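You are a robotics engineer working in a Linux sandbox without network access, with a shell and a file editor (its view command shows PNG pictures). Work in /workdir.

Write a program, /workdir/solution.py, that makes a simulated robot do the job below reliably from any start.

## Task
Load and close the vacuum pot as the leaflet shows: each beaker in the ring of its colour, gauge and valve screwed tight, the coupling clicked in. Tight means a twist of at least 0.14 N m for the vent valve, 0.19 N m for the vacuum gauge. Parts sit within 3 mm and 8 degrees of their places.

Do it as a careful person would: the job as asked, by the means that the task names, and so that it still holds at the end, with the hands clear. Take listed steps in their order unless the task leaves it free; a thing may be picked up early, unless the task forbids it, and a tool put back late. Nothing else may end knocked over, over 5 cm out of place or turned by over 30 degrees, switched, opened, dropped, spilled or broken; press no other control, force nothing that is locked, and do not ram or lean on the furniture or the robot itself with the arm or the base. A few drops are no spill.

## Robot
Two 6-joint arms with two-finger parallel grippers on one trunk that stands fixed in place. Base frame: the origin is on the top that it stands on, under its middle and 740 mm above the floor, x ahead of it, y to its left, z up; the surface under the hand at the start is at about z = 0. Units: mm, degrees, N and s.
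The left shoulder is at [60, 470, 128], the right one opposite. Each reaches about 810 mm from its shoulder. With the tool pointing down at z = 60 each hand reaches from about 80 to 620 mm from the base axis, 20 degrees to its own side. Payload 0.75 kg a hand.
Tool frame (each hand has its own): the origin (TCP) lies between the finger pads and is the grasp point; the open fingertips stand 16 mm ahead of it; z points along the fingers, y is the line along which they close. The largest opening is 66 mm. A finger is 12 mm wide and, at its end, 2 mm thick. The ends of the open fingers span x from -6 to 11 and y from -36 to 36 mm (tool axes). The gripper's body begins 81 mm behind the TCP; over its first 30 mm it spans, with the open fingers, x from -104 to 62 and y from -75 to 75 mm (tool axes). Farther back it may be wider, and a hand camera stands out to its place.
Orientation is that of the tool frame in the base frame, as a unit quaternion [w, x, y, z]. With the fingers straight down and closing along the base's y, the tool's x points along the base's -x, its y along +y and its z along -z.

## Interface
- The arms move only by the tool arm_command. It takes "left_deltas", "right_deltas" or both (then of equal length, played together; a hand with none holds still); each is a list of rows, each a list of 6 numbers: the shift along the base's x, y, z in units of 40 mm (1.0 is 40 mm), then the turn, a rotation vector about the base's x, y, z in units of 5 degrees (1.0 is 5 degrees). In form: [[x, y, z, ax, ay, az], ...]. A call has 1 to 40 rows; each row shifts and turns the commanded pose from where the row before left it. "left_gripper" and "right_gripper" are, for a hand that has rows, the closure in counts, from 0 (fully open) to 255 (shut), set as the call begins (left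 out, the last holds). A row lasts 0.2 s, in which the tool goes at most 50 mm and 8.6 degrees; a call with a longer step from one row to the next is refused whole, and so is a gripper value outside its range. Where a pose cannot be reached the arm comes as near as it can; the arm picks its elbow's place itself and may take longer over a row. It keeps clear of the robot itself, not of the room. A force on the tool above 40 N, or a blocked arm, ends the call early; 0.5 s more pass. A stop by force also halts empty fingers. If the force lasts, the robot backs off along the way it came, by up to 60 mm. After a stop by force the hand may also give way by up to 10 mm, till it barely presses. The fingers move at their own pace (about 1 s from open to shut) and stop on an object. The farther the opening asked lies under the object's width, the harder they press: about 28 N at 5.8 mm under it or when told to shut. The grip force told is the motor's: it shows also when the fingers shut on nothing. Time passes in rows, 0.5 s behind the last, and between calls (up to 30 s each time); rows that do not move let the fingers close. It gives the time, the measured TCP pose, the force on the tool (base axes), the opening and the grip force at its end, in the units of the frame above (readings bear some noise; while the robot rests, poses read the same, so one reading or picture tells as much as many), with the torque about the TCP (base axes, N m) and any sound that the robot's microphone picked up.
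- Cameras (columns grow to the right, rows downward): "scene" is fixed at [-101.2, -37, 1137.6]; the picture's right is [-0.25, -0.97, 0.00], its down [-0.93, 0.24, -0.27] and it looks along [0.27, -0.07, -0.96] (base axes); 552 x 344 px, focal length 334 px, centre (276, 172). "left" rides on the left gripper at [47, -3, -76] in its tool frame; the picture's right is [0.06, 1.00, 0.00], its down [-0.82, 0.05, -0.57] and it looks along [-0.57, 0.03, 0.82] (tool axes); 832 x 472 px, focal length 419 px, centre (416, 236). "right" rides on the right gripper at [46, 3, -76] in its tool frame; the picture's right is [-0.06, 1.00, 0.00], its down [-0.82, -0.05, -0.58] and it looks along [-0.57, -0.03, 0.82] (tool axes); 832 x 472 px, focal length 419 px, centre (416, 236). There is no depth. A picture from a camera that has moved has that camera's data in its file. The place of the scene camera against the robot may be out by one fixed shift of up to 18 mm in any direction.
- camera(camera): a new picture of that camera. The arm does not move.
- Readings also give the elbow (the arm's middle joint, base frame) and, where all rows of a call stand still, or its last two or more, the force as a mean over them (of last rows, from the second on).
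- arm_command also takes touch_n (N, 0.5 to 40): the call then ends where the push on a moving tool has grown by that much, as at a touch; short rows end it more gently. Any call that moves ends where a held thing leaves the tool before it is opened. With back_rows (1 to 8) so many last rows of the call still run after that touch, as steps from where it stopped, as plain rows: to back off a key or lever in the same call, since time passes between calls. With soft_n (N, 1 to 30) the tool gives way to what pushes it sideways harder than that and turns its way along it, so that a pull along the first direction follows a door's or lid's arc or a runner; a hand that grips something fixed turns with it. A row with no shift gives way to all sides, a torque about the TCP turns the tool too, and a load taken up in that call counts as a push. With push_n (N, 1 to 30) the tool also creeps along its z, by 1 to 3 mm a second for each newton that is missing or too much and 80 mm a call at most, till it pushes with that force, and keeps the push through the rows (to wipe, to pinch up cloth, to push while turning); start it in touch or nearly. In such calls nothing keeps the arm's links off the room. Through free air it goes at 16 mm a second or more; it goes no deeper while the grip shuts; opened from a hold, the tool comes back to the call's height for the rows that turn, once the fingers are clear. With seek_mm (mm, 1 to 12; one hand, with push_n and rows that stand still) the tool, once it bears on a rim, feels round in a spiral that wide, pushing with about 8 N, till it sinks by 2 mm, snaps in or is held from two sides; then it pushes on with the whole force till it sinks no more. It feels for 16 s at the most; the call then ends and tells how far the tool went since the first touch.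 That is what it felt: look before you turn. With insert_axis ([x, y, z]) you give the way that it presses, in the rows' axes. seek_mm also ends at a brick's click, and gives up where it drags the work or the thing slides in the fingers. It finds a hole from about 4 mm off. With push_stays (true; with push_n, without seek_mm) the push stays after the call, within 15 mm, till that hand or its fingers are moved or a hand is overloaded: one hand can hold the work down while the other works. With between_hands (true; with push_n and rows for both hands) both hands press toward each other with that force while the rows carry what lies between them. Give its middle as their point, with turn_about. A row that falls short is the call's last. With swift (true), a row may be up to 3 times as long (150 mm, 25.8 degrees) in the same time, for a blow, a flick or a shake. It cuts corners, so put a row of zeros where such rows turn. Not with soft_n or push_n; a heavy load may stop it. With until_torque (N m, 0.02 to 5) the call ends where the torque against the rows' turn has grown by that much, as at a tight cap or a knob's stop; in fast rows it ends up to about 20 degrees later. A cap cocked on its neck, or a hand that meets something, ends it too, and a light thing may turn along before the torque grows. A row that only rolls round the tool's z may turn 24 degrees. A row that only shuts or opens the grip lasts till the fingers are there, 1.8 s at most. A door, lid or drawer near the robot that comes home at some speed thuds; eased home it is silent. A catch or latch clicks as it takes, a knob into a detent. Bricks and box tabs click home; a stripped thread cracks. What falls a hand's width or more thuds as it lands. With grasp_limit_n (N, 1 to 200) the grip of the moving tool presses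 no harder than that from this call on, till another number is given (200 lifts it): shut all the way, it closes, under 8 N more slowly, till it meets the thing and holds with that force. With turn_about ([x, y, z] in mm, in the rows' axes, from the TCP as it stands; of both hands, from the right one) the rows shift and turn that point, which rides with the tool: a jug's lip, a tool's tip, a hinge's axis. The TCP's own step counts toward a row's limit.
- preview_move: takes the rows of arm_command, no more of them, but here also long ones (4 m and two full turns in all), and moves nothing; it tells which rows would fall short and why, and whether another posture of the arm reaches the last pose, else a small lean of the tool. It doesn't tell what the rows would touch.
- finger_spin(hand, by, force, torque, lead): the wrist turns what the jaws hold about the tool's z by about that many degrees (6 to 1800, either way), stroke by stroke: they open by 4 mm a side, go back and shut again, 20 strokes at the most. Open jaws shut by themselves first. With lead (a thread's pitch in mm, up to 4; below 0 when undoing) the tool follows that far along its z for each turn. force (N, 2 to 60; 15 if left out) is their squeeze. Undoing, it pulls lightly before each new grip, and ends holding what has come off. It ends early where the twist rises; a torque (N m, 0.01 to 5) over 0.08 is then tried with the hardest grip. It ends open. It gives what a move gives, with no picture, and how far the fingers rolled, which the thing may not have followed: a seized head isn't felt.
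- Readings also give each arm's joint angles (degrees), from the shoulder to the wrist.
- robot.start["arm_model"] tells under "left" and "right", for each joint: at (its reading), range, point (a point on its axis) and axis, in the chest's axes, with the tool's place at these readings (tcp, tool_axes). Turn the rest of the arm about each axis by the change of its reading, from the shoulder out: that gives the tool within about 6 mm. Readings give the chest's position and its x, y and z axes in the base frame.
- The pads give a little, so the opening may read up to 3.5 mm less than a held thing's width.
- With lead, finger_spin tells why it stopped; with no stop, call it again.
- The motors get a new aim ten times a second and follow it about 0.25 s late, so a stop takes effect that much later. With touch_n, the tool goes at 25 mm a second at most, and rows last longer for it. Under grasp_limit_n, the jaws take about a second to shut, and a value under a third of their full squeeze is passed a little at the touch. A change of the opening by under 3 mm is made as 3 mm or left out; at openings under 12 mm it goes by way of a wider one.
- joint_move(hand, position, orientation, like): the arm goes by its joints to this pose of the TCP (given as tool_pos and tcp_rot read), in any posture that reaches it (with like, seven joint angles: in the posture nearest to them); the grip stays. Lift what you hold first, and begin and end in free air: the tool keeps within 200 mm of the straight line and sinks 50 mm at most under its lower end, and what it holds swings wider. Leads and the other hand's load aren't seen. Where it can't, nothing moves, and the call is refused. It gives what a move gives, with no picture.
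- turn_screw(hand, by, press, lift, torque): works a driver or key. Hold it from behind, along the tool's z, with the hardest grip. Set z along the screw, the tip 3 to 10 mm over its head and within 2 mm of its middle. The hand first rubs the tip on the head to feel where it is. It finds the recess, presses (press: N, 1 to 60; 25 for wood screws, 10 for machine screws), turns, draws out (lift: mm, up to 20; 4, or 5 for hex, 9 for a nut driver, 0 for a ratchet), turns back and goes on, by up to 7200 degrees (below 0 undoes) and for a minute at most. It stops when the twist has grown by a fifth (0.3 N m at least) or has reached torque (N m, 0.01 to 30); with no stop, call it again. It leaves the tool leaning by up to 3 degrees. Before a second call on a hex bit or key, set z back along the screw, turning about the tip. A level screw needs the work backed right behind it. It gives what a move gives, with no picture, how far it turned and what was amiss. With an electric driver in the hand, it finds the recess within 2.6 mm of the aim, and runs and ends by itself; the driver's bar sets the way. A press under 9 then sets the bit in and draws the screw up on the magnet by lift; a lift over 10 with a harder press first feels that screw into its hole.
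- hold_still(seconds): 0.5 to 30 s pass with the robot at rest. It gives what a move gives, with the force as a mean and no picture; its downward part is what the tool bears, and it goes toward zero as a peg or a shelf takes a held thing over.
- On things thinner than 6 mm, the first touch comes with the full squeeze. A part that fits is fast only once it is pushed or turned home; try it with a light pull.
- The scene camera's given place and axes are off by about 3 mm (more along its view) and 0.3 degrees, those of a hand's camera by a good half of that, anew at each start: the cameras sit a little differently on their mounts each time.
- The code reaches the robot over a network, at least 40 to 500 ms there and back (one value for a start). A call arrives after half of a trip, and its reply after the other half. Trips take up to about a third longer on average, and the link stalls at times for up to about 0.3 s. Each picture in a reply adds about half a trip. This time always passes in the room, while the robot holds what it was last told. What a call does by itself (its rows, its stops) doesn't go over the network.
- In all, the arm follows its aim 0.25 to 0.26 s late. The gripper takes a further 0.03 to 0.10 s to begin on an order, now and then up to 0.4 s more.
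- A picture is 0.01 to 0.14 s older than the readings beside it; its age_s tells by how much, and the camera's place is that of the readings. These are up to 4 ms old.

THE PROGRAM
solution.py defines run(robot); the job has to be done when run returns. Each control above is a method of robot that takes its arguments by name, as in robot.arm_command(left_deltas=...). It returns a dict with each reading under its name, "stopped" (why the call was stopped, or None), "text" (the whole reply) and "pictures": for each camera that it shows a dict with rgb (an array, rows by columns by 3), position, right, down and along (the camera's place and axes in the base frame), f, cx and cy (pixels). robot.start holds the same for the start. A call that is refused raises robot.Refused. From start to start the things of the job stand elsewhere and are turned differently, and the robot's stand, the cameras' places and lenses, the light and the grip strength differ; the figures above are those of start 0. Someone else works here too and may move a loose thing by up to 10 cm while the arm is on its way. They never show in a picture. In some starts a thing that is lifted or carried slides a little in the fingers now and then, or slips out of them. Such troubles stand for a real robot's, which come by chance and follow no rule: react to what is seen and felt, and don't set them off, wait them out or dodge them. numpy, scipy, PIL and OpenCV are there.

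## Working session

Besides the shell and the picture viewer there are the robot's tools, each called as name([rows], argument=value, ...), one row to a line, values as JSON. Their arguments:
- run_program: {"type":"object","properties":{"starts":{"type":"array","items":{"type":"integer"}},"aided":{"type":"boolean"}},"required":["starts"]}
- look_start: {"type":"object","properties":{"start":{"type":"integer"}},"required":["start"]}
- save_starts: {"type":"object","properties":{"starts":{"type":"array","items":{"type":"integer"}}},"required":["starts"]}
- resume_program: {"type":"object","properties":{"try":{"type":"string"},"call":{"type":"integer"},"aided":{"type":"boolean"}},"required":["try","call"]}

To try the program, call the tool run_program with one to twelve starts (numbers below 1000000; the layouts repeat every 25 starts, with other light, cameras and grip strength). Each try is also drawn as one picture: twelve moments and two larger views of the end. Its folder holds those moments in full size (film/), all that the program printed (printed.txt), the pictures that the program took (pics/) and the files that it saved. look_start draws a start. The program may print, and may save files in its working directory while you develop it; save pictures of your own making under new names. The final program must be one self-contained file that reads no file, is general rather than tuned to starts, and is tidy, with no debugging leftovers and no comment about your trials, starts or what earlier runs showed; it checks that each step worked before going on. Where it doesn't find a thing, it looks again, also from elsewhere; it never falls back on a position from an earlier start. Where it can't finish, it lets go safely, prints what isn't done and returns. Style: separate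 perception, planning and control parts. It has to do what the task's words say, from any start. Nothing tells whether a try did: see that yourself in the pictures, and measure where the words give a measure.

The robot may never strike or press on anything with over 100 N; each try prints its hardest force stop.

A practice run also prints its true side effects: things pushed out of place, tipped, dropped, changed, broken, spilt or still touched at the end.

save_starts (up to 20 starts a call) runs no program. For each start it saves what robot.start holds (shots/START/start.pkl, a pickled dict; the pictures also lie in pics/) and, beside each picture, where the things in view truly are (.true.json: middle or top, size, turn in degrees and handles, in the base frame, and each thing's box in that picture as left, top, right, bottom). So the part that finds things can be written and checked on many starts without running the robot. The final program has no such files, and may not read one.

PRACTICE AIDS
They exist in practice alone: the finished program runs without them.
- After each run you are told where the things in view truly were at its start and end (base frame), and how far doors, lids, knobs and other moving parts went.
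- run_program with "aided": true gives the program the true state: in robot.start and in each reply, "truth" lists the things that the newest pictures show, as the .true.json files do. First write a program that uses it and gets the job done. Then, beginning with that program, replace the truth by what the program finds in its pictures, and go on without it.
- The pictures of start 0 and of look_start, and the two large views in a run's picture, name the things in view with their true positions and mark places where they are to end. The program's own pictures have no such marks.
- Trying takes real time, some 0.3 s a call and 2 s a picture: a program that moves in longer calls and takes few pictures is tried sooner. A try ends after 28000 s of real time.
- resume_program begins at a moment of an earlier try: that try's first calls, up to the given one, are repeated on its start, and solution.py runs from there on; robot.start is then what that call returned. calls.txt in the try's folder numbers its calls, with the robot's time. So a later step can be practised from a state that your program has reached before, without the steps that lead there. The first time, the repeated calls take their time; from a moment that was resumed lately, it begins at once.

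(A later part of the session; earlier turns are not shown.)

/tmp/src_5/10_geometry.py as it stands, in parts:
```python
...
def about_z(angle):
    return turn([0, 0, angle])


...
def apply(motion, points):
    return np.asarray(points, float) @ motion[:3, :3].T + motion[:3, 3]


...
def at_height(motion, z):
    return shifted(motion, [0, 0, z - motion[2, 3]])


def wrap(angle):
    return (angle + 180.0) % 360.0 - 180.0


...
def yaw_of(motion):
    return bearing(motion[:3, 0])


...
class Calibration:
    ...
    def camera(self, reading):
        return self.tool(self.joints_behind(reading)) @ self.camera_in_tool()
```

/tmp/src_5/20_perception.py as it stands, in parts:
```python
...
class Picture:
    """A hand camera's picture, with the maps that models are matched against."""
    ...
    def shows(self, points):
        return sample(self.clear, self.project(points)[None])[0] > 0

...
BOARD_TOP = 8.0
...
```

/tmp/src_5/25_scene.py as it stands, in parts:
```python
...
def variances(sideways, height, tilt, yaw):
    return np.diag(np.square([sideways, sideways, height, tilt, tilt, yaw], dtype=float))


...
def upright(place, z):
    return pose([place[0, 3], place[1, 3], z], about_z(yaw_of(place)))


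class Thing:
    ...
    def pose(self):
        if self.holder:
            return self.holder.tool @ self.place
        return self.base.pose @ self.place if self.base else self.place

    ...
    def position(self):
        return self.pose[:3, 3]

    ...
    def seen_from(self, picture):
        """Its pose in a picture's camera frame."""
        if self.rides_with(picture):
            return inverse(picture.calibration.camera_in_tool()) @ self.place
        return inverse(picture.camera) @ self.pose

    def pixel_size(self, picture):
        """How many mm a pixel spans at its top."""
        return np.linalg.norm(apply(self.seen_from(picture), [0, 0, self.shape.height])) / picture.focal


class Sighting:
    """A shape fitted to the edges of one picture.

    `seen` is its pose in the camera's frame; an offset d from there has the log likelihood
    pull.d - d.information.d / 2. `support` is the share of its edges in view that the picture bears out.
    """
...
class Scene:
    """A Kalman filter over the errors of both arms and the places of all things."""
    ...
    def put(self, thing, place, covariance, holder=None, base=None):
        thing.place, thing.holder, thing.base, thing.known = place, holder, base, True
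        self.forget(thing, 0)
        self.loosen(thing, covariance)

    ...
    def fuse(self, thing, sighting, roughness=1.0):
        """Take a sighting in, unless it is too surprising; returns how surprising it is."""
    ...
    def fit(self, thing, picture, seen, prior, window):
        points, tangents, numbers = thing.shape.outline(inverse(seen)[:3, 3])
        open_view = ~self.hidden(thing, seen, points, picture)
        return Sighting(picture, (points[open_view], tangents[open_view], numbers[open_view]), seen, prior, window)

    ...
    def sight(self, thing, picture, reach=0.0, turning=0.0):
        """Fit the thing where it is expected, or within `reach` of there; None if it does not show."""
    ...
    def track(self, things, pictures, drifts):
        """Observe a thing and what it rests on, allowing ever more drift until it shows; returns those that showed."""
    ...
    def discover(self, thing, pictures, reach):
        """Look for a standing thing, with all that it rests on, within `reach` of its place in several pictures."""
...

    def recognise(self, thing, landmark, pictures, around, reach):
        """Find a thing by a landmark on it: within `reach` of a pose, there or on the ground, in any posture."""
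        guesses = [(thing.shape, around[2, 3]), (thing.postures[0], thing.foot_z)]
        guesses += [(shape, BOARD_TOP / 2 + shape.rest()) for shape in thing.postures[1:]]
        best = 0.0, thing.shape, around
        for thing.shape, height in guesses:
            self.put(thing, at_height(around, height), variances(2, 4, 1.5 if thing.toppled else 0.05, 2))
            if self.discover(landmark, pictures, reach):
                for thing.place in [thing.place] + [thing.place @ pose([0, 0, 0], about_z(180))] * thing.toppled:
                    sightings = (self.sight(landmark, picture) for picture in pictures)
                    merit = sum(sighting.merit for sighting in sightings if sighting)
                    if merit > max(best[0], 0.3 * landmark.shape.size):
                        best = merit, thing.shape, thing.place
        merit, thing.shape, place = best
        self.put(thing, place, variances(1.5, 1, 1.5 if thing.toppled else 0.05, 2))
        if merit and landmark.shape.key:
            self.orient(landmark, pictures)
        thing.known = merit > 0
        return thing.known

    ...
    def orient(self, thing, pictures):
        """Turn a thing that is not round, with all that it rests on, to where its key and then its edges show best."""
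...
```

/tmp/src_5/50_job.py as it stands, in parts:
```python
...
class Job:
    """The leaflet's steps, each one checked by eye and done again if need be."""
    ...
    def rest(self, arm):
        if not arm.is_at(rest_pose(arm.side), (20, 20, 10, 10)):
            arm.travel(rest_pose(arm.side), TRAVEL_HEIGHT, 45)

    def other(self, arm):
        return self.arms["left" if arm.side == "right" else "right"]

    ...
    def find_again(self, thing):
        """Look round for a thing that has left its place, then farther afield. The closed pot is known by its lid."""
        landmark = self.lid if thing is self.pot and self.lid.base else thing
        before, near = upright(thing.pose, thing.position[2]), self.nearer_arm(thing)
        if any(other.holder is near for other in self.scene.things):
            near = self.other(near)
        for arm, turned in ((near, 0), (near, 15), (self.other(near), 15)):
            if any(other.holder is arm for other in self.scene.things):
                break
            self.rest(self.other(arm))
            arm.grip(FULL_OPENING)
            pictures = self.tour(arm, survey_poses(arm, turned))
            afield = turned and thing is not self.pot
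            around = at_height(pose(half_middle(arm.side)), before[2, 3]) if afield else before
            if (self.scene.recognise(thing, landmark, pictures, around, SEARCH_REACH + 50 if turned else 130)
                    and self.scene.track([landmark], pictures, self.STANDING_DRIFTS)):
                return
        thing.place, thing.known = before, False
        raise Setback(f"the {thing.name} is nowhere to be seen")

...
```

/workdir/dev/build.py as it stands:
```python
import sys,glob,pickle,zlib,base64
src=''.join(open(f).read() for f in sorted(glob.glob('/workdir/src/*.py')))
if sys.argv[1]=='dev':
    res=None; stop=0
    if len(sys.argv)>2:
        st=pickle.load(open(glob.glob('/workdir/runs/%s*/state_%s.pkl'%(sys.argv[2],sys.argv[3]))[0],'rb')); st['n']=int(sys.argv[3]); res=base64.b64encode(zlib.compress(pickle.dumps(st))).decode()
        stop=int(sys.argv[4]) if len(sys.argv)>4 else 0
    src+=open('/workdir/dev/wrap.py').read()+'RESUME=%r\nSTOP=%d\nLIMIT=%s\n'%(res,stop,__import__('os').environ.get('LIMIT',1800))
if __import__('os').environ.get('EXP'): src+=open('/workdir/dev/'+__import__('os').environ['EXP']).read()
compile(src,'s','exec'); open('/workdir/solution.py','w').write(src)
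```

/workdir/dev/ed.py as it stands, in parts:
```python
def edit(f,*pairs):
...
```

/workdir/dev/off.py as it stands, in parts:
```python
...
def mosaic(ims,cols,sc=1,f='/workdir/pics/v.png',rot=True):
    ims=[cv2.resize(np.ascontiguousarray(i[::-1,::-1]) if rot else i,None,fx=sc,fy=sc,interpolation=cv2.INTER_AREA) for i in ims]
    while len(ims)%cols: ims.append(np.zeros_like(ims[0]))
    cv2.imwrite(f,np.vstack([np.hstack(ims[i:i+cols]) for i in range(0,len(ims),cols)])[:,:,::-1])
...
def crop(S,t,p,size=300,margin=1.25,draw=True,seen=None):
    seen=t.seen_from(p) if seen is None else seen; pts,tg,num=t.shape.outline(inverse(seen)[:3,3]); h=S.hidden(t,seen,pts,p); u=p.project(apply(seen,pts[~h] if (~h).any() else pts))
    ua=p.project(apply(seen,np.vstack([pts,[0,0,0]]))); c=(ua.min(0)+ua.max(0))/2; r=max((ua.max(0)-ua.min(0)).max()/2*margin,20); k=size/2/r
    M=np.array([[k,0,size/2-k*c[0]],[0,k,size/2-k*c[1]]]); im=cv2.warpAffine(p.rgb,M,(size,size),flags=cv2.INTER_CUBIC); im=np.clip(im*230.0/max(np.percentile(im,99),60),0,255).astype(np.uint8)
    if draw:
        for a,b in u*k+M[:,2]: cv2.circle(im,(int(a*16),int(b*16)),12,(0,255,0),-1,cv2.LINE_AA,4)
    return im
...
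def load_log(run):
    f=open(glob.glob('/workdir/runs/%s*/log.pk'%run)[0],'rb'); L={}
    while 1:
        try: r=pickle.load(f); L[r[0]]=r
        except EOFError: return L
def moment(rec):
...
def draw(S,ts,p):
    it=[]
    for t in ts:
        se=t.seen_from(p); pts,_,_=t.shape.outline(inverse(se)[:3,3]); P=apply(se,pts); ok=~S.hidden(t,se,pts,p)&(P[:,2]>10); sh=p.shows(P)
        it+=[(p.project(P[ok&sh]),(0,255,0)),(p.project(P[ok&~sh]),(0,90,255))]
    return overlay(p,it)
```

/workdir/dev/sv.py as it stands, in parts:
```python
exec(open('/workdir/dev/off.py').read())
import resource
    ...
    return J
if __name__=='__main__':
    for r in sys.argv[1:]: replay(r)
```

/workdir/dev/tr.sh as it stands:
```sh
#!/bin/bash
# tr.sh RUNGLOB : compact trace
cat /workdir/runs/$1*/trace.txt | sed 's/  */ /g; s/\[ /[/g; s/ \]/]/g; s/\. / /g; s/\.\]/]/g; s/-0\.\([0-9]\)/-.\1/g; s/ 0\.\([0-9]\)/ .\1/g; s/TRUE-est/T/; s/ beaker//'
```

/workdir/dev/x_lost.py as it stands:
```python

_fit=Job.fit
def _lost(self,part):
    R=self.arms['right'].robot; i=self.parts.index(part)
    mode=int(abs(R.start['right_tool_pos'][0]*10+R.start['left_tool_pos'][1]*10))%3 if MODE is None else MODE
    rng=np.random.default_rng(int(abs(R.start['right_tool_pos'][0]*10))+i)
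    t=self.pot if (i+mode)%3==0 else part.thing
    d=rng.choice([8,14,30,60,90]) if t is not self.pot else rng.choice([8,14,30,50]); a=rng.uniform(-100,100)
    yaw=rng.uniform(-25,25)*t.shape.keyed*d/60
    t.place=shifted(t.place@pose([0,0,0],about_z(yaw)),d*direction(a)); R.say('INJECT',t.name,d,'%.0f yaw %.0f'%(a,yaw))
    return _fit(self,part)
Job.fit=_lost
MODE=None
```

```bash
cd /workdir; dev/tr.sh 062_start146 | awk '$1>=105 && $1<=345' | grep -E "obs|SETB|FIND|FOUND|INJ|ENTER|LINE|MISS|PLACED| move l" | cut -c1-130 | awk '$1>=155' | head -120
```

```text
158 272 obs pot r #135 NONE [190.5 -18.2 -1.3] tilt .0 T [-7.5 -1.8 1.3] y2 t0 z0
158 272 obs pot r #139 NONE [190.5 -18.2 -1.3] tilt .0 T [-7.5 -1.8 1.3] y2 t0 z0
158 272 obs pot r #143 NONE [190.5 -18.2 -1.3] tilt .0 T [-7.5 -1.8 1.3] y2 t0 z0
158 272 obs pot r #146 sup .66 n147 s19 [190.8 -18.2 -4.1] tilt .0 T [-7.8 -1.8 4.1] y2 t0 z0
158 272 obs pot r #149 sup .79 n591 s16(43) [190.7 -18.3 -3] tilt .0 T [-7.7 -1.6 3] y1 t0 z0
158 272 obs pot r #152 sup .70 n517 s12(43) [190.7 -18.3 -2.3] tilt .0 T [-7.6 -1.7 2.3] y1 t0 z0
158 272 obs pot r #155 sup .83 n138 s8(31) [190.7 -18.2 -1.8] tilt .0 T [-7.7 -1.8 1.8] y1 t0 z0
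158 272 obs pot r #158 sup .52 n95 s10 [190.7 -18.5 -2.2] tilt .0 T [-7.7 -1.5 2.2] y1 t0 z0
158 272 FOUND pot [190.7 -18.5 -2.2] 0 -3 T [-7.7 -1.5 2.2] y1 t0 z0
158 272 FIND carrier
161 297 move l [157.3 158 178.6] h90 f[-2 10 -2] tw-.02 w65.9 e [-.1 -.5 1.2]
164 301 move l [62.7 179.6 155.5] h40 f[0 -1 4] tw-.04 w65.9 e [-.2 -1.7 .5]
165 302 move l [62.9 180.3 127.7] h40 f[-1 -4 7] tw0.00 w65.9 e [-0 -1 .2]
168 305 move l [62.2 180.2 155.4] h40 f[-1 -1 -7] tw-.01 w65.9 e [-.6 -.7 .4]
169 308 move l [45.7 251.4 223.7] h0 f[-0 -10 4] tw0.13 w65.9 e [-1 -.1 .5]
172 312 move l [110.7 293.6 237.3] h-60 f[-3 9 -7] tw0.04 w65.9 e [0.4 1.8 -.6]
175 316 move l [154.4 100.3 216.3] h-70 f[-3 14 -7] tw0.04 w65.9 e [0.6 1.6 -.6]
178 320 move l [229.1 97.5 184.3] h-120 f[-0 -3 6] tw0.08 w65.9 e [1.2 -.5 1.5]
181 324 move l [200 329.5 177.1] h-135 f[6 -9 2] tw0.02 w65.9 e [-.6 -1.7 -.4]
184 328 move l [219.9 251.5 214.1] h170 f[-5 8 -5] tw0.09 w65.9 e [0.9 .7 -0]
186 329 obs carrier l #163 sup .89 n544 s6 [68.7 183.3 8.3] tilt .0 T [-7.7 -2.3 -.3] y0 t0 z8
186 329 obs carrier l #167 sup .89 n436 s9 [68.3 183.2 8] tilt .0 T [-7.3 -2.2 0] y0 t0 z8
186 329 obs carrier l #171 sup .97 n596 s2 [68.3 183.1 8] tilt .0 T [-7.3 -2.2 -0] y0 t0 z8
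186 329 obs carrier l #174 sup .94 n449 s6 [68.2 183.2 7.9] tilt .0 T [-7.2 -2.2 .1] y0 t0 z8
186 329 obs carrier l #177 sup .98 n64 s5 [68.2 183.2 7.9] tilt .0 T [-7.2 -2.2 .1] y0 t0 z8
186 329 obs carrier l #180 sup .91 n381 s5 [68.1 183.2 7.8] tilt .0 T [-7.2 -2.2 .2] y0 t0 z8
186 329 obs carrier l #183 sup .92 n679 s5 [68.1 183.2 7.8] tilt .0 T [-7.1 -2.2 .2] y0 t0 z8
186 329 obs carrier l #186 sup .90 n558 s4 [68.1 183.2 7.7] tilt .0 T [-7.1 -2.2 .3] y0 t0 z8
186 329 FOUND carrier [68.1 183.2 7.7] 0 1 T [-7.1 -2.2 .3] y0 t0 z8
192 372 move l [68.4 169.5 195.1] h-92 f[1 10 -5] tw-.04 w65.9 e [-.1 1.3 .1]
193 373 move l [68.5 167.7 155.8] h-92 f[-1 -2 7] tw-.04 w65.9 e [-.1 -.5 2.1]
195 374 obs carrier l #195 sup .85 n446 s5 [68 183.6 7.7] tilt .0 T [-7 -2.6 .3] y0 t0 z8
198 378 move l [68.7 184.1 100.5] h-92 f[-1 -2 6] tw-.04 w40.0 e [0.7 .5 1.8]
200 378 obs carrier l #200 sup .90 n426 s1 [68 183.5 7.7] tilt .0 T [-7.1 -2.5 .3] y0 t0 z8
201 381 move l [69 183.7 53.7] h-92 f[0 -2 7] tw0.05 w40.0 e [0.9 .2 -0]
203 382 obs carrier l #203 sup .84 n408 s1 [68.1 183.4 7.7] tilt .0 T [-7.2 -2.4 .3] y0 t0 z8
208 390 move l [67.8 184 82.2] h-92 f[2 2 -10] tw0.01 w14.8 e [-.2 .7 -1.5]
208 390 ENTER carrier real 424 
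208 390 LINE_UP carrier real 424 ((80.0,), array([0., 0., 0]))
209 391 move l [66 184.9 138] h-92 f[0 -1 -10] tw-.02 w14.8 e [-1.8 .9 -2.2]
210 395 move l [189.6 -18.2 141.8] h-95 f[-6 21 -6] tw-.01 w14.8 e [-.9 .4 1.5]
214 398 obs carrier H l #212 sup .90 n239 s0 [189.5 -18 95.6] tilt .1 T [-5.5 -.9 -.1] y1 t0 z96
214 398 obs carrier H r #214 sup .79 n674 s2 [189.6 -18 95.9] tilt .1 T [-5.5 -1 -.4] y1 t0 z96
214 398 obs pot l #212 NONE [190.5 -18.5 -2.2] tilt .0 T [-7.5 -1.5 2.2] y1 t0 z0
214 398 obs pot r #214 sup .63 n304 s18 [190.4 -18.5 -1.5] tilt .1 T [-7.4 -1.5 1.5] y1 t0 z0
215 400 move l [191 -18 135.6] h-95 f[1 -6 4] tw-.01 w14.8 e [0.6 .3 3]
218 401 obs carrier H l #217 sup .88 n240 s1 [191 -17.9 89.5] tilt .1 T [-6 -1.2 .5] y1 t0 z90
218 401 obs carrier H r #218 sup .82 n674 s10 [191.1 -18 89.5] tilt .2 T [-6.1 -1.1 .5] y1 t0 z90
218 401 obs pot l #217 NONE [190.4 -18.4 -1.5] tilt .1 T [-7.4 -1.5 1.5] y1 t0 z0
218 401 obs pot r #218 sup .78 n294 s22 [189.8 -17.4 -1.4] tilt .1 T [-6.8 -2.5 1.4] y1 t0 z0
228 411 obs carrier H l #227 sup .88 n240 s1 [189.7 -16.7 87.7] tilt .5 T [-5.8 -1.1 -.7] y1 t0 z87
228 411 obs carrier H r #228 sup .81 n674 s4 [189.7 -16.7 87.7] tilt .4 T [-5.9 -1.1 -.7] y1 t0 z87
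228 411 obs pot l #227 NONE [189.8 -17.4 -1.4] tilt .1 T [-6.8 -2.6 1.4] y1 t0 z0
228 411 obs pot r #228 sup .73 n292 s8 [189.6 -16.7 -1.5] tilt .1 T [-6.6 -3.2 1.5] y1 t0 z0
228 411 LINE_UP carrier real 446 ((37.3, 7.0), array([0., 0., 0]))
229 414 move l [188.8 -20.1 102.9] h-95 f[2 -8 5] tw-.03 w14.8 e [-.9 -3.2 5.7]
232 415 obs carrier H l #231 NONE [189 -21.6 56.8] tilt 1.6 T [-5.6 -.5 -14.3] y-0 t11 z42
232 415 obs carrier H r #232 NONE [189 -21.6 56.8] tilt 1.6 T [-5.6 -.5 -14.3] y-0 t11 z42
232 415 obs carrier H l #231 sup .86 n235 s48 [189 -21.6 56.8] tilt 1.6 T [-5.6 -.5 -14.3] y-0 t11 z42
232 415 obs carrier H r #232 sup .83 n614 s50 [189 -21.6 56.8] tilt 1.6 T [-5.6 -.5 -14.3] y-0 t11 z42
232 415 obs carrier H l #231 sup .88 n230 s5 [189.7 -14.2 57.7] tilt 11.3 T [-5.3 1.8 -14.3] y0 t11 z42
232 415 obs carrier H r #232 sup .83 n617 s2 [189.8 -14.3 57.7] tilt 11.3 T [-5.4 1.9 -14.3] y0 t11 z42
232 415 obs pot l #231 NONE [189.6 -16.7 -1.5] tilt .1 T [-6.6 -3.2 1.5] y1 t0 z0
232 415 obs pot r #232 sup .75 n314 s1 [189.5 -16.7 -1.5] tilt .1 T [-6.5 -3.2 1.5] y1 t0 z0
232 415 SETBACK the carrier hangs askew in the fingers
237 424 move l [188.8 -20.8 149.8] h-95 f[-0 1 -8] tw-.01 w14.8 e [-.2 .3 -2.8]
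238 429 move l [68.8 182.4 151.2] h-92 f[2 -12 1] tw-.05 w14.8 e [0.7 1.1 -1.5]
239 432 move l [68.4 181.5 63] h-92 f[0 -1 8] tw-.09 w14.8 e [0.3 .2 1.2]
252 446 move l [67 185.9 120.2] h-92 f[1 -1 -10] tw-.01 w40.0 e [-1.1 1.9 -1.4]
252 446 FIND pot
253 448 move l [66.9 188 194.4] h-92 f[1 -0 -8] tw0.02 w40.0 e [-.1 2.1 -.6]
254 451 move l [229.6 330.6 249.9] h-30 f[-6 4 -9] tw0.02 w40.0 e [-.4 .6 -.1]
282 495 obs pot r #259 NONE [190 -18.4 -.4] tilt .0 T [-7 -1.6 .4] y2 t0 z0
282 495 obs pot r #263 sup .85 n41 s0 [190 -18.5 -.8] tilt .0 T [-7 -1.5 .8] y2 t0 z0
282 495 obs pot r #267 NONE [190 -18.5 -.8] tilt .0 T [-7 -1.5 .8] y2 t0 z0
282 495 obs pot r #270 sup .59 n135 s14 [190.5 -18.6 -1.7] tilt .0 T [-7.5 -1.4 1.7] y2 t0 z0
282 495 obs pot r #273 sup .77 n594 s12 [190 -18.4 -1.1] tilt .1 T [-7 -1.5 1.1] y1 t0 z0
282 495 obs pot r #276 sup .72 n520 s10 [189.9 -18.3 -.7] tilt .1 T [-6.9 -1.7 .7] y1 t0 z0
282 495 obs pot r #279 sup .82 n140 s4 [189.9 -18.3 -.4] tilt .1 T [-6.9 -1.7 .4] y0 t0 z0
282 495 obs pot r #282 sup .63 n94 s7 [190 -18.2 -.3] tilt .1 T [-7 -1.7 .3] y0 t0 z0
282 495 FOUND pot [190 -18.2 -.3] 0 -2 T [-7 -1.7 .3] y0 t0 z0
282 495 FIND carrier
285 520 move l [158.4 157.7 178.1] h90 f[-2 11 -4] tw-.02 w65.9 e [1 -.7 .5]
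288 524 move l [63.4 180.3 155.7] h40 f[1 -0 3] tw-.02 w65.9 e [0.4 -1 .7]
289 525 move l [63.2 180.4 128.5] h40 f[0 -3 7] tw0.04 w65.9 e [0.2 -.8 .9]
292 528 move l [62.4 181.4 154.9] h40 f[2 -0 -9] tw-.07 w65.9 e [-.3 .1 -.1]
293 530 move l [46.5 251 224] h0 f[-0 -10 4] tw0.09 w65.9 e [-.3 -.6 .7]
296 535 move l [110 292.5 238] h-60 f[-5 7 -7] tw0.03 w65.9 e [-.4 .7 -0]
299 539 move l [154.7 98.3 218] h-70 f[-4 14 -7] tw0.04 w65.9 e [1 -.4 .9]
302 543 move l [228.4 98 183] h-120 f[1 -2 5] tw0.05 w65.9 e [0.5 .1 .1]
305 547 move l [201.5 329.3 177.3] h-135 f[8 -9 3] tw0.02 w65.9 e [0.8 -1.9 -.3]
308 551 move l [218.5 250 213.5] h170 f[-4 8 -6] tw0.08 w65.9 e [-.5 -.8 -.8]
310 552 obs carrier l #287 sup .90 n540 s4 [68.3 182.9 8.1] tilt .0 T [-7.3 -1.9 -.1] y1 t0 z8
310 552 obs carrier l #291 sup .88 n433 s12 [68.3 183.3 7.8] tilt .0 T [-7.3 -2.3 .2] y1 t0 z8
310 552 obs carrier l #295 sup .97 n603 s4 [68.3 183.3 8] tilt .0 T [-7.4 -2.3 -0] y1 t0 z8
310 552 obs carrier l #298 sup .96 n451 s7 [68.4 183.3 8] tilt .0 T [-7.4 -2.4 0] y1 t0 z8
310 552 obs carrier l #301 sup .85 n47 s20 [68.3 183.4 8] tilt .0 T [-7.3 -2.4 -0] y1 t0 z8
310 552 obs carrier l #304 sup .92 n368 s6 [68.3 183.3 7.9] tilt .0 T [-7.3 -2.3 .1] y1 t0 z8
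310 552 obs carrier l #307 sup .92 n681 s2 [68.3 183.3 7.9] tilt .0 T [-7.3 -2.3 .1] y1 t0 z8
310 552 obs carrier l #310 sup .90 n558 s5 [68.3 183.3 7.8] tilt .0 T [-7.3 -2.4 .2] y1 t0 z8
310 552 FOUND carrier [68.3 183.3 7.8] 0 2 T [-7.3 -2.4 .2] y1 t0 z8
316 586 move l [67.6 169.1 194.6] h-90 f[0 11 -7] tw-.02 w65.9 e [-1.1 .7 -.4]
317 587 move l [70.1 168 154] h-90 f[-1 -1 7] tw0.05 w65.9 e [1.4 -.4 .3]
319 588 obs carrier l #319 sup .88 n445 s1 [68.4 183.5 7.8] tilt .0 T [-7.4 -2.5 .2] y1 t0 z8
322 592 move l [68.7 184.2 99.8] h-90 f[-1 -1 7] tw0.01 w40.0 e [0.2 .7 1]
324 593 obs carrier l #324 sup .84 n429 s0 [68.5 183.4 7.8] tilt .0 T [-7.5 -2.4 .2] y1 t0 z8
325 595 move l [68.9 183.7 54.6] h-90 f[0 -2 8] tw-.01 w40.0 e [0.4 .2 .9]
327 596 obs carrier l #327 sup .90 n407 s1 [68.4 183.4 7.8] tilt .0 T [-7.4 -2.4 .2] y1 t0 z8
329 601 move l [68.6 184.6 83] h-90 f[0 1 -10] tw0.00 w14.8 e [-.2 .8 -1.6]
329 601 ENTER carrier real 602 
329 601 LINE_UP carrier real 602 ((80.0,), array([0., 0., 0]))
330 602 move l [68.5 186.1 141.8] h-90 f[1 0 -10] tw0.03 w14.8 e [-.1 1.5 -1.2]
331 607 move l [190.2 -16.9 144.3] h-95 f[-6 21 -7] tw0.04 w14.8 e [-0 .9 1.4]
335 609 obs carrier H l #333 sup .91 n240 s0 [190.1 -17.1 97.5] tilt .3 T [-6 -1.9 0] y0 t0 z98
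335 609 obs carrier H r #335 sup .79 n674 s3 [190.2 -17.2 97.6] tilt .3 T [-6 -1.9 -.1] y0 t0 z98
335 609 obs pot l #333 NONE [190 -18.1 -.3] tilt .1 T [-7 -1.9 .3] y1 t0 z0
335 609 obs pot r #335 sup .73 n302 s12 [190.2 -17.6 -.4] tilt .1 T [-7.3 -2.4 .4] y1 t0 z0
336 612 move l [190.2 -17.2 137.8] h-95 f[-0 -3 5] tw0.02 w14.8 e [-0 -0 3.1]
339 613 obs carrier H l #338 sup .90 n239 s1 [190.2 -17.7 90.5] tilt .2 T [-6.2 -1.4 -0] y0 t0 z91
339 613 obs carrier H r #339 sup .83 n674 s3 [190.2 -17.8 90.5] tilt .3 T [-6.2 -1.4 -0] y0 t0 z91
```

```bash
cd /workdir; export OMP_NUM_THREADS=1 OPENBLAS_NUM_THREADS=1; cat > /tmp/rf.py <<'E'
exec(open('/workdir/dev/off.py').read())
def setup(run,a,b):
    L=load_log(run); ns=[n for n in sorted(L) if a<n<=b]
    S,T,p=moment(L[ns[0]]); pics=[]
    for n in ns:
        _,side,sh,truth,st=L[n]; sh=dict(sh); sh['rgb']=cv2.imdecode(sh['rgb'],1)
        q=Picture(sh,S.arms[side].calibration,st['cal'][side][5]); q.n=n; q.truth=truth; pics.append(q)
    return S,T,pics
if __name__=='__main__':
    S,T,pics=setup('062_start146',1387,1416)
    print([(p.n,p.calibration.side) for p in pics])
    pot,lid=T['pot'],T['lid']; print(pot.position,lid.position,[t.name for t in S.things if t.holder])
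    pot.place=pose([189.8,-17.9,0],about_z(-2.0)); S.put(pot,pot.place,variances(2,4,.05,2))
    ims=[]
    for p in pics:
        si=S.sight(lid,p); se=lid.seen_from(p)
        f=S.fit(lid,p,se,variances(2,1,.3,2),3.5)
        print(p.n,si and (si.support,si.count,si.merit),f.support,f.count,lid.shape.size, [ (lambda s:s and (round(s.support,2),s.count))(S.sight(T[k],p)) for k in ('gauge','valve','pot','ring')])
        ims.append(draw(S,[lid],p))
    mosaic(ims[:8],2,0.9,rot=False)
E
python /tmp/rf.py
```

```text
[(1392, 'left'), (1396, 'left'), (1400, 'left'), (1403, 'left'), (1406, 'left'), (1409, 'left'), (1412, 'left'), (1415, 'left')]
[211.78   4.56   0.06] [210.93   0.66  68.17] ['coupling']
1392 None 0 0 556 [None, None, None, None]
1396 None 0 0 556 [None, None, None, None]
1400 None 0 0 556 [None, None, None, None]
1403 None 0 0 556 [None, None, None, None]
1406 (0.6766304347826086, 368, 77.13543487972716) 0.5594594594594594 370 556 [(0.92, 182), (0.86, 93), None, (0.84, 345)]
1409 (0.5959595959595959, 297, 37.464825790812924) 0.5173611111111112 288 556 [(0.85, 183), (0.83, 93), (0.6, 288), (0.86, 265)]
1412 None 0.7380952380952381 42 556 [None, None, None, None]
1415 None 0.5833333333333334 48 556 [None, None, None, None]
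```

```bash
cd /workdir; export OMP_NUM_THREADS=1 OPENBLAS_NUM_THREADS=1; cat dev/ed.py; python - <<'E'
exec(open('/workdir/dev/ed.py').read())
edit('/workdir/src/25_scene.py',
'''    def recognise(self, thing, landmark, pictures, around, reach):
        """Find a thing by a landmark on it: within `reach` of a pose, there or on the ground, in any posture."""
        guesses = [(thing.shape, around[2, 3]), (thing.postures[0], thing.foot_z)]
        guesses += [(shape, BOARD_TOP / 2 + shape.rest()) for shape in thing.postures[1:]]
        best = 0.0, thing.shape, around
        for thing.shape, height in guesses:
            self.put(thing, at_height(around, height), variances(2, 4, 1.5 if thing.toppled else 0.05, 2))
''',
'''    def recognise(self, thing, landmarks, pictures, around, reach):
        """Find a thing within `reach` of a pose, at that height or on the ground, in any posture.

        The first of the landmarks on it tells where it is, and the last how it is turned.
        """
        guesses = [(thing.shape, around[2, 3]), (thing.postures[0], thing.foot_z)]
        guesses += [(shape, BOARD_TOP / 2 + shape.rest()) for shape in thing.postures[1:]]
        landmark, rise = landmarks[0], max(thing.foot_z / 2, 0.3) if thing.foot_z < BOARD_TOP else BOARD_TOP / 2
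        best = 0.0, thing.shape, around
        for thing.shape, height in guesses:
            self.put(thing, at_height(around, height), variances(2, rise, 1.5 if thing.toppled else 0.05, 2))
''',
'''        self.put(thing, place, variances(1.5, 1, 1.5 if thing.toppled else 0.05, 2))
        if merit and landmark.shape.key:
            self.orient(landmark, pictures)
''',
'''        self.put(thing, place, variances(1.5, rise / 4, 1.5 if thing.toppled else 0.05, 2))
        if merit and landmarks[-1].shape.key:
            self.discover(landmarks[-1], pictures, 2)
            self.orient(landmarks[-1], pictures)
''',
'max(thing.foot_z / 2, 0.3) if thing.foot_z < BOARD_TOP else BOARD_TOP / 2','BOARD_TOP / 2 if thing.foot_z else 0.4')
edit('/workdir/src/50_job.py',
'''        """Look round for a thing that has left its place, then farther afield. The closed pot is known by its lid."""
        landmark = self.lid if thing is self.pot and self.lid.base else thing
''',
'''        """Look round for a thing that has left its place, then farther afield. The pot is known by what covers it."""
        landmarks = [thing]
        if thing is self.pot and self.ring in self.seated:
            landmarks = [self.ring, self.lid if self.lid in self.seated else thing]
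''',
'recognise(thing, landmark, pictures','recognise(thing, landmarks, pictures',
'self.scene.track([landmark], pictures','self.scene.track(landmarks, pictures')
E
cat > /tmp/rf2.py <<'E'
exec(open('/tmp/rf.py').read().split("if __name__")[0])
import subprocess,re
for run in ('062_start146','062_start147','062_start148'):
    tr=open(glob.glob('/workdir/runs/%s/trace.txt'%run)[0]).read().split('\n')
    finds=[int(l.split()[0]) for l in tr if ' FIND pot' in l]
    L=load_log(run)
    for f in finds[:7]:
        ns=[n for n in sorted(L) if n>f][:8]
        S,T,p=moment(L[ns[0]]); pics=[]
        for n in ns:
            _,side,sh,truth,st=L[n]; sh=dict(sh); sh['rgb']=cv2.imdecode(sh['rgb'],1)
            q=Picture(sh,S.arms[side].calibration,st['cal'][side][5]); q.truth=truth; pics.append(q)
        pot,lid,ring=T['pot'],T['lid'],T['ring']
        lm=[pot] if not ring.base else [ring,lid if lid.base else pot]
        for turn_ in (0,25):
            t0=time.time(); cov=S.covariance.copy(); pl=[t.place for t in S.things]; er=[c.errors.copy() for c in S.calibrations]
            ok=S.recognise(pot,lm,pics,upright(pot.pose@pose([0,0,0],about_z(turn_)),pot.position[2]),130); a=pot.position.copy(),yaw_of(pot.pose)
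            seen=S.track(lm,pics,Job.STANDING_DRIFTS)
            tru={t['name']:t for q in pics for t in q.truth}; nm='acrylic lid' if lid.base else 'vacuum pot'; th=lid if lid.base else pot
            print(run[-3:],f,side,[t.name for t in lm],ok,[t.name for t in seen],a[0],'%.1f'%a[1],'->',th.position,'%.1f'%yaw_of(th.pose),'T',np.array(tru[nm]['centre'][:2])-th.position[:2],'yaw %.1f'%wrap(tru[nm]['yaw']+90-yaw_of(th.pose)),'%.0fs'%(time.time()-t0),flush=True)
            S.covariance=cov
            for t,x in zip(S.things,pl): t.place=x
            for c,e in zip(S.calibrations,er): c.errors[:]=e
    del L
E
python /tmp/rf2.py
```

```text
def edit(f,*pairs):
    f='/workdir/'+f; s=open(f).read()
    for a,b in zip(pairs[::2],pairs[1::2]):
        if isinstance(a,tuple):
            i=s.index(a[0]); j=s.index(a[1],i+1) if a[1] else len(s); s=s[:i]+b+s[j:]
        else:
            assert s.count(a)==1,(s.count(a),a); s=s.replace(a,b)
    open(f,'w').write(s)Traceback (most recent call last):
  File "<stdin>", line 2, in <module>
  File "<string>", line 2, in edit
FileNotFoundError: [Errno 2] No such file or directory: '/workdir//workdir/src/25_scene.py'
Traceback (most recent call last):
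  File "/tmp/rf2.py", line 17, in <module>
    ok=S.recognise(pot,lm,pics,upright(pot.pose@pose([0,0,0],about_z(turn_)),pot.position[2]),130); a=pot.position.copy(),yaw_of(pot.pose)
  File "/tmp/sol.py", line 912, in recognise
    if self.discover(landmark, pictures, reach):
       ~~~~~~~~~~~~~^^^^^^^^^^^^^^^^^^^^^^^^^^^
  File "/tmp/sol.py", line 896, in discover
    bottom, origin = thing.stack[-1], thing.pose
                     ^^^^^^^^^^^
AttributeError: 'list' object has no attribute 'stack'
```

```bash
cd /workdir; export OMP_NUM_THREADS=1 OPENBLAS_NUM_THREADS=1; python - <<'E'
exec(open('/workdir/dev/ed.py').read())
edit('src/25_scene.py',
'''    def recognise(self, thing, landmark, pictures, around, reach):
        """Find a thing by a landmark on it: within `reach` of a pose, there or on the ground, in any posture."""
        guesses = [(thing.shape, around[2, 3]), (thing.postures[0], thing.foot_z)]
        guesses += [(shape, BOARD_TOP / 2 + shape.rest()) for shape in thing.postures[1:]]
        best = 0.0, thing.shape, around
        for thing.shape, height in guesses:
            self.put(thing, at_height(around, height), variances(2, 4, 1.5 if thing.toppled else 0.05, 2))
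''',
'''    def recognise(self, thing, landmarks, pictures, around, reach):
        """Find a thing within `reach` of a pose, at that height or on the ground, in any posture.

        The first of the landmarks on it tells where it is, and the last how it is turned.
        """
        guesses = [(thing.shape, around[2, 3]), (thing.postures[0], thing.foot_z)]
        guesses += [(shape, BOARD_TOP / 2 + shape.rest()) for shape in thing.postures[1:]]
        landmark, rise = landmarks[0], BOARD_TOP / 2 if thing.foot_z else 0.4
        best = 0.0, thing.shape, around
        for thing.shape, height in guesses:
            self.put(thing, at_height(around, height), variances(2, rise, 1.5 if thing.toppled else 0.05, 2))
''',
'''        self.put(thing, place, variances(1.5, 1, 1.5 if thing.toppled else 0.05, 2))
        if merit and landmark.shape.key:
            self.orient(landmark, pictures)
''',
'''        self.put(thing, place, variances(1.5, rise / 4, 1.5 if thing.toppled else 0.05, 2))
        if merit and landmarks[-1] is not landmark:
            self.discover(landmarks[-1], pictures, 2)
        if merit and landmarks[-1].shape.key:
            self.orient(landmarks[-1], pictures)
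''')
edit('src/50_job.py',
'''        """Look round for a thing that has left its place, then farther afield. The closed pot is known by its lid."""
        landmark = self.lid if thing is self.pot and self.lid.base else thing
''',
'''        """Look round for a thing that has left its place, then farther afield. The pot is known by what covers it."""
        landmarks = [thing]
        if thing is self.pot and self.ring in self.seated:
            landmarks = [self.ring, self.lid if self.lid in self.seated else thing]
''',
'recognise(thing, landmark, pictures','recognise(thing, landmarks, pictures',
'self.scene.track([landmark], pictures','self.scene.track(landmarks, pictures')
E
python /tmp/rf2.py
```

```text
< truncated: earlier output is in /tmp/bash_jobs.1000/80ed436f05ab/stdout >
 left ['ring', 'lid'] True ['ring', 'lid'] [189.97 -16.3   -0.52] 1.0 -> [189.67 -10.89  67.48] 0.1 T [ -6.67 -10.11] yaw 0.9 20s
146 1387 left ['ring', 'lid'] True ['ring', 'lid'] [190.68 -16.23  -0.41] 1.0 -> [189.66 -10.75  67.59] -0.0 T [ -6.66 -10.25] yaw 1.0 22s
146 1444 left ['ring', 'lid'] True ['ring', 'lid'] [190.63 -16.12  -0.63] 2.7 -> [188.05 -10.23  67.4 ] 1.8 T [ -5.05 -10.77] yaw -0.8 21s
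146 1444 left ['ring', 'lid'] True ['ring', 'lid'] [190.3  -15.33  -0.14] 1.0 -> [187.99  -9.68  67.92] 0.6 T [ -4.99 -11.32] yaw 0.4 21s
146 1501 left ['ring', 'lid'] True ['ring', 'lid'] [190.3  -15.74  -0.11] 1.2 -> [188.87 -10.11  67.87] -0.4 T [ -5.87 -10.89] yaw 1.4 20s
146 1501 left ['ring', 'lid'] True ['ring', 'lid'] [189.97 -15.88  -0.32] 1.0 -> [188.8  -10.27  67.67] -0.6 T [ -5.8  -10.73] yaw 1.6 22s
146 1558 left ['ring', 'lid'] True ['ring', 'lid'] [190.28 -15.47   0.04] 1.0 -> [188.91 -10.43  68.02] -0.5 T [ -5.91 -10.57] yaw 1.5 20s
146 1558 left ['ring', 'lid'] True ['ring', 'lid'] [190.03 -15.46   0.05] 1.0 -> [188.95 -10.41  68.03] -0.5 T [ -5.95 -10.59] yaw 1.5 21s
147 273 left ['pot'] True ['pot'] [182.23 -18.41  -0.52] -3.8 -> [182.25 -18.8   -0.51] -1.7 T [5.75 0.8 ] yaw -0.3 8s
147 273 left ['pot'] True ['pot'] [182.36 -18.87  -0.85] -3.9 -> [182.3  -18.79  -0.79] -1.6 T [5.7  0.79] yaw -0.4 8s
147 570 left ['pot'] True ['pot'] [182.52 -18.83  -0.68] -5.3 -> [182.2  -19.03  -0.67] -2.3 T [5.8  1.03] yaw 0.3 8s
147 570 left ['pot'] True ['pot'] [182.39 -18.84  -0.33] -4.8 -> [182.2  -18.94  -0.35] -2.4 T [5.8  0.94] yaw 0.4 8s
147 980 left ['ring', 'lid'] True ['ring', 'lid'] [181.7  -18.95  -0.46] -0.3 -> [180.63 -10.88  67.39] -1.2 T [ 7.37 -7.12] yaw -0.8 17s
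147 980 left ['ring', 'lid'] True ['ring', 'lid'] [182.1  -19.01  -0.42] -0.2 -> [181.78 -19.03  67.67] -2.2 T [6.22 1.03] yaw 0.2 20s
147 1058 left ['ring', 'lid'] True ['ring', 'lid'] [182.9  -20.97   0.16] -0.3 -> [181.91 -19.44  68.01] -2.2 T [6.09 1.44] yaw 0.2 17s
147 1058 left ['ring', 'lid'] True ['ring', 'lid'] [182.39 -21.28  -0.2 ] -0.1 -> [181.86 -19.57  67.76] -2.2 T [6.14 1.57] yaw 0.2 22s
147 1141 left ['ring', 'lid'] True ['ring', 'lid'] [181.82 -24.44  -1.41] -3.0 -> [180.38 -15.36  66.47] -3.1 T [ 7.62 -2.64] yaw 1.1 19s
147 1141 left ['ring', 'lid'] True ['ring', 'lid'] [182.24 -25.34  -1.88] -1.7 -> [180.48 -15.72  66.06] -1.6 T [ 7.52 -2.28] yaw -0.4 19s
147 1374 left ['ring', 'lid'] True ['ring', 'lid'] [182.73 -19.34   0.02] -1.9 -> [181.96 -22.35  67.9 ] -2.5 T [6.04 2.35] yaw 0.5 19s
147 1374 left ['ring', 'lid'] True ['ring', 'lid'] [182.78 -19.03  -0.06] -1.9 -> [181.97 -22.36  67.85] -2.5 T [6.03 2.36] yaw 0.5 21s
148 441 left ['pot'] True ['pot'] [202.33 -20.54  -1.33] 3.7 -> [202.27 -19.64  -1.16] 5.4 T [-1.27 -0.36] yaw 0.6 8s
148 441 left ['pot'] True ['pot'] [203.15 -18.68   0.65] 2.4 -> [202.88 -19.29   0.65] 5.2 T [-1.88 -0.71] yaw 0.8 8s
148 756 left ['ring', 'lid'] True ['ring', 'lid'] [203.48 -18.75   0.14] 4.5 -> [202.81 -20.62  68.3 ] 6.3 T [-0.81 -1.38] yaw -0.3 19s
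148 756 left ['ring', 'lid'] True ['ring', 'lid'] [202.83 -19.07   0.04] 6.0 -> [202.67 -20.58  68.25] 6.3 T [-0.67 -1.42] yaw -0.3 21s
148 1103 left ['ring', 'lid'] True ['ring', 'lid'] [202.72 -21.11   0.08] 4.8 -> [202.67 -20.79  67.96] 5.1 T [-0.67 -1.21] yaw -0.1 18s
148 1103 left ['ring', 'lid'] True ['ring', 'lid'] [202.47 -21.69   0.04] 4.9 -> [202.63 -20.9   67.92] 5.2 T [-0.63 -1.1 ] yaw -0.2 20s
148 1161 left ['ring', 'lid'] True ['ring', 'lid'] [201.99 -21.24  -0.1 ] 6.8 -> [202.45 -20.87  67.8 ] 5.2 T [-0.45 -1.13] yaw -0.2 17s
148 1161 left ['ring', 'lid'] True ['ring', 'lid'] [202.69 -21.49  -0.19] 5.3 -> [202.57 -20.99  67.73] 5.1 T [-0.57 -1.01] yaw -0.1 20s
148 1218 left ['ring', 'lid'] True ['ring', 'lid'] [202.86 -20.74   0.24] 4.9 -> [202.71 -20.75  68.05] 5.0 T [-0.71 -1.25] yaw -0.0 16s
148 1218 left ['ring', 'lid'] True ['ring', 'lid'] [202.4  -21.64  -0.11] 4.9 -> [202.63 -20.94  67.82] 5.0 T [-0.63 -1.06] yaw -0.0 19s
Still running in the background as job /tmp/bash_jobs.1000/80ed436f05ab (pid 9828).
```

```bash
cd /workdir; kill -- -$(cat /tmp/bash_jobs.1000/80ed436f05ab/pid) 2>/dev/null; head -8 /tmp/bash_jobs.1000/80ed436f05ab/stdout | cut -c1-200; export OMP_NUM_THREADS=1 OPENBLAS_NUM_THREADS=1; cat > /tmp/rf3.py <<'E'
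exec(open('/tmp/rf.py').read().split("if __name__")[0])
S,T,pics=setup('062_start146',1387,1416)
pot,lid,ring=T['pot'],T['lid'],T['ring']
print('rel lid',lid.place[:3,3],yaw_of(lid.place),'ring',ring.place[:3,3], np.sqrt(np.diag(S.covariance[S.slots[lid],S.slots[lid]])),np.sqrt(np.diag(S.covariance[S.slots[ring],S.slots[ring]])))
def observe(S,t,p):
    si=S.sight(t,p); su=S.fuse(t,si) if si else -1; tag=''
    if su>=S.GATE and t.holder is None and t.pixel_size(p)>.45: tag='(%.0f)'%su; su=S.fuse(t,si,3)
    if si: print('  obs',t.name,p.n,'sup %.2f n%d s%.0f'%(si.support,si.count,su)+tag,t.position,'%.1f'%yaw_of(t.pose),'px %.2f'%t.pixel_size(p),'seen at',(p.camera@si.seen)[:3,3])
    return si is not None and su<S.GATE
Scene.observe=observe
S.recognise(pot,[ring,lid],pics,upright(pot.pose,0),130); print(pot.position,lid.position,ring.position)
S.track([ring,lid],pics,Job.STANDING_DRIFTS)
mosaic([crop(S,lid,p,500,1.15) for p in pics if p.n in(1406,1409)],2,1,rot=False)
E
python /tmp/rf3.py
```

```text
146 128 right ['pot'] True ['pot'] [190.4  -18.85  -1.33] -3.8 -> [190.67 -18.88  -1.35] -2.4 T [-7.67 -1.12] yaw 0.4 8s
146 128 right ['pot'] True ['pot'] [190.35 -18.61  -0.51] -1.4 -> [190.27 -18.93  -0.45] -2.0 T [-7.27 -1.07] yaw -0.0 8s
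146 252 right ['pot'] True ['pot'] [189.96 -18.5   -0.55] -3.6 -> [189.75 -18.21  -0.46] -2.5 T [-6.75 -1.79] yaw 0.5 8s
146 252 right ['pot'] True ['pot'] [189.93 -18.54  -0.23] -2.5 -> [189.7  -18.19  -0.26] -2.6 T [-6.7  -1.81] yaw 0.6 8s
146 626 left ['pot'] True ['pot'] [189.85 -17.99  -0.15] -5.6 -> [189.78 -18.34  -0.15] -2.6 T [-5.78 -1.66] yaw 0.6 8s
146 626 left ['pot'] True ['pot'] [189.88 -17.77  -0.65] -0.3 -> [189.61 -18.32  -0.57] -2.5 T [-5.61 -1.68] yaw 0.5 8s
146 1387 left ['ring', 'lid'] True ['ring', 'lid'] [189.97 -16.3   -0.52] 1.0 -> [189.67 -10.89  67.48] 0.1 T [ -6.67 -10.11] yaw 0.9 20s
146 1387 left ['ring', 'lid'] True ['ring', 'lid'] [190.68 -16.23  -0.41] 1.0 -> [189.66 -10.75  67.59] -0.0 T [ -6.66 -10.25] yaw 1.0 22s
rel lid [-1.14 -3.82 68.12] -0.3288602937118366 ring [ 0.15  0.18 69.  ] [0.68 0.67 0.08 0.04 0.04 0.79] [0.5  0.5  0.15 0.05 0.05 0.  ]
[190.49 -15.92  -0.65] [189.42 -19.77  67.47] [190.64 -15.75  68.35]
  obs ring 1403 sup 0.55 n77 s19 [188.32  -9.87  68.26] 5.4 px 0.99 seen at [188.64 -10.41  67.16]
  obs ring 1415 sup 0.44 n80 s3 [188.64  -9.55  68.24] 5.2 px 0.82 seen at [188.93  -9.33  68.26]
  obs lid 1403 sup 0.95 n40 s26 [189.17 -10.53  67.39] 0.6 px 0.95 seen at [188.61 -10.36  67.  ]
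  obs lid 1415 sup 0.80 n54 s17(44) [189.71 -10.93  67.36] -0.0 px 0.77 seen at [192.11 -11.61  67.34]
```

```bash
cd /workdir; export OMP_NUM_THREADS=1 OPENBLAS_NUM_THREADS=1; python - <<'E'
exec(open('/workdir/dev/ed.py').read())
edit('src/25_scene.py',
'''    def pixel_size(self, picture):
        """How many mm a pixel spans at its top."""
        return np.linalg.norm(apply(self.seen_from(picture), [0, 0, self.shape.height])) / picture.focal
''',
'''    def pixel_size(self, picture):
        """How many mm a pixel spans at its top."""
        return np.linalg.norm(apply(self.seen_from(picture), [0, 0, self.shape.height])) / picture.focal

    def best_views(self, pictures):
        """The pictures that have most of it in view, the best first; a mere glimpse is easily misread."""
        shares = np.array([picture.shows(apply(self.seen_from(picture), self.shape.sketch[0])).mean()
                           for picture in pictures])
        return [pictures[index] for index in np.argsort(-shares) if shares[index] >= 0.6 * shares.max()]
''',
'''        if merit and landmarks[-1] is not landmark:
            self.discover(landmarks[-1], pictures, 2)
        if merit and landmarks[-1].shape.key:
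            self.orient(landmarks[-1], pictures)
''',
'''        views = landmark.best_views(pictures)
        if merit and landmarks[-1] is not landmark:
            self.discover(landmarks[-1], views, 2)
        if merit and landmarks[-1].shape.key:
            self.orient(landmarks[-1], views)
''')
edit('src/50_job.py',
'''            landmarks = [self.ring, self.lid if self.lid in self.seated else thing]
''',
'''            landmarks = [self.ring, *(other for other in self.seated if other.base is self.lid),
                         self.lid if self.lid in self.seated else thing]
''',
'self.scene.track(landmarks, pictures','self.scene.track(landmarks, landmarks[0].best_views(pictures)')
s=open('/tmp/rf2.py').read()
s=s.replace("[ring,lid if lid.base else pot]","[ring,*[t for t in T.values() if t.base is lid],lid if lid.base else pot]").replace("S.track(lm,pics,","S.track(lm,lm[0].best_views(pics),").replace("for turn_ in (0,25):","for turn_ in (25,):").replace("finds[:7]","finds[:6]").replace("[t.name for t in lm],ok,[t.name for t in seen]","len(lm),ok,len(seen)")
open('/tmp/rf2.py','w').write(s)
E
timeout 560 python /tmp/rf2.py
```

```text
146 128 right 1 True 1 [190.36 -18.67  -0.38] -2.7 -> [190.31 -18.65  -0.35] -2.5 T [-7.31 -1.35] yaw 0.5 5s
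146 252 right 1 True 1 [190.13 -18.25  -1.59] -3.6 -> [189.78 -18.    -1.45] -2.6 T [-6.78 -2.  ] yaw 0.6 5s
146 626 left 1 True 1 [189.89 -17.77   0.3 ] -3.3 -> [189.77 -17.87   0.28] -3.1 T [-5.77 -2.13] yaw 1.1 5s
146 1387 left 4 True 4 [189.99 -16.43  -0.58] 0.8 -> [189.31 -19.55  67.68] 0.4 T [-6.31 -1.45] yaw 0.6 14s
146 1444 left 4 True 4 [189.97 -16.1   -0.32] 0.9 -> [189.18 -19.35  67.86] 0.6 T [-6.18 -1.65] yaw 0.4 14s
146 1501 left 4 True 4 [190.85 -15.63  -0.2 ] 0.9 -> [189.3  -19.35  67.94] 0.7 T [-6.3  -1.65] yaw 0.3 14s
147 273 left 1 True 1 [182.72 -17.91   0.38] -3.0 -> [182.46 -18.29   0.33] -1.8 T [5.54 0.29] yaw -0.2 5s
147 570 left 1 True 1 [183.64 -18.45  -0.57] -4.7 -> [182.46 -18.94  -0.53] -2.0 T [5.54 0.94] yaw -0.0 5s
147 980 left 3 True 3 [181.93 -18.99  -0.11] -1.8 -> [181.77 -19.01  67.82] -2.2 T [6.23 1.01] yaw 0.2 13s
147 1058 left 3 True 3 [181.82 -21.36  -0.2 ] -0.1 -> [181.81 -19.56  67.76] -2.2 T [6.19 1.56] yaw 0.2 13s
147 1141 left 3 True 3 [182.01 -24.09  -0.82] 0.0 -> [182.   -20.46  67.16] 2.3 T [6.   2.46] yaw -4.3 13s
147 1374 left 4 True 4 [182.39 -18.69   0.23] -1.9 -> [182.06 -21.5   68.11] -2.5 T [5.94 1.5 ] yaw 0.5 14s
148 441 left 1 True 1 [202.37 -20.1   -1.13] 3.5 -> [202.67 -20.19  -1.1 ] 5.9 T [-1.67  0.19] yaw 0.1 5s
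148 756 left 2 True 2 [202.34 -19.32  -0.41] 5.9 -> [202.47 -20.61  68.  ] 6.4 T [-0.47 -1.39] yaw -0.4 14s
148 1103 left 4 True 4 [202.24 -21.84  -0.2 ] 4.8 -> [202.58 -20.92  67.75] 5.1 T [-0.58 -1.08] yaw -0.1 14s
148 1161 left 4 True 4 [202.34 -21.22  -0.39] 5.2 -> [202.47 -20.95  67.56] 5.1 T [-0.47 -1.05] yaw -0.1 13s
148 1218 left 4 True 4 [202.17 -21.12   0.05] 5.1 -> [202.52 -20.77  67.91] 5.0 T [-0.52 -1.23] yaw -0.0 14s
148 1275 left 4 True 4 [202.76 -21.07  -0.04] 6.4 -> [202.63 -20.8   67.9 ] 5.0 T [-0.63 -1.2 ] yaw 0.0 14s
```

```bash
cd /workdir; awk 'length>120{print FILENAME": "FNR}' src/*.py; rm -f runs/059_*/log.pk runs/058_*/log.pk; df -h . | tail -1; LIMIT=3000 EXP=x_lost.py python dev/build.py dev
```

```text
/dev/vda        252G   11G   71G  13% /
```

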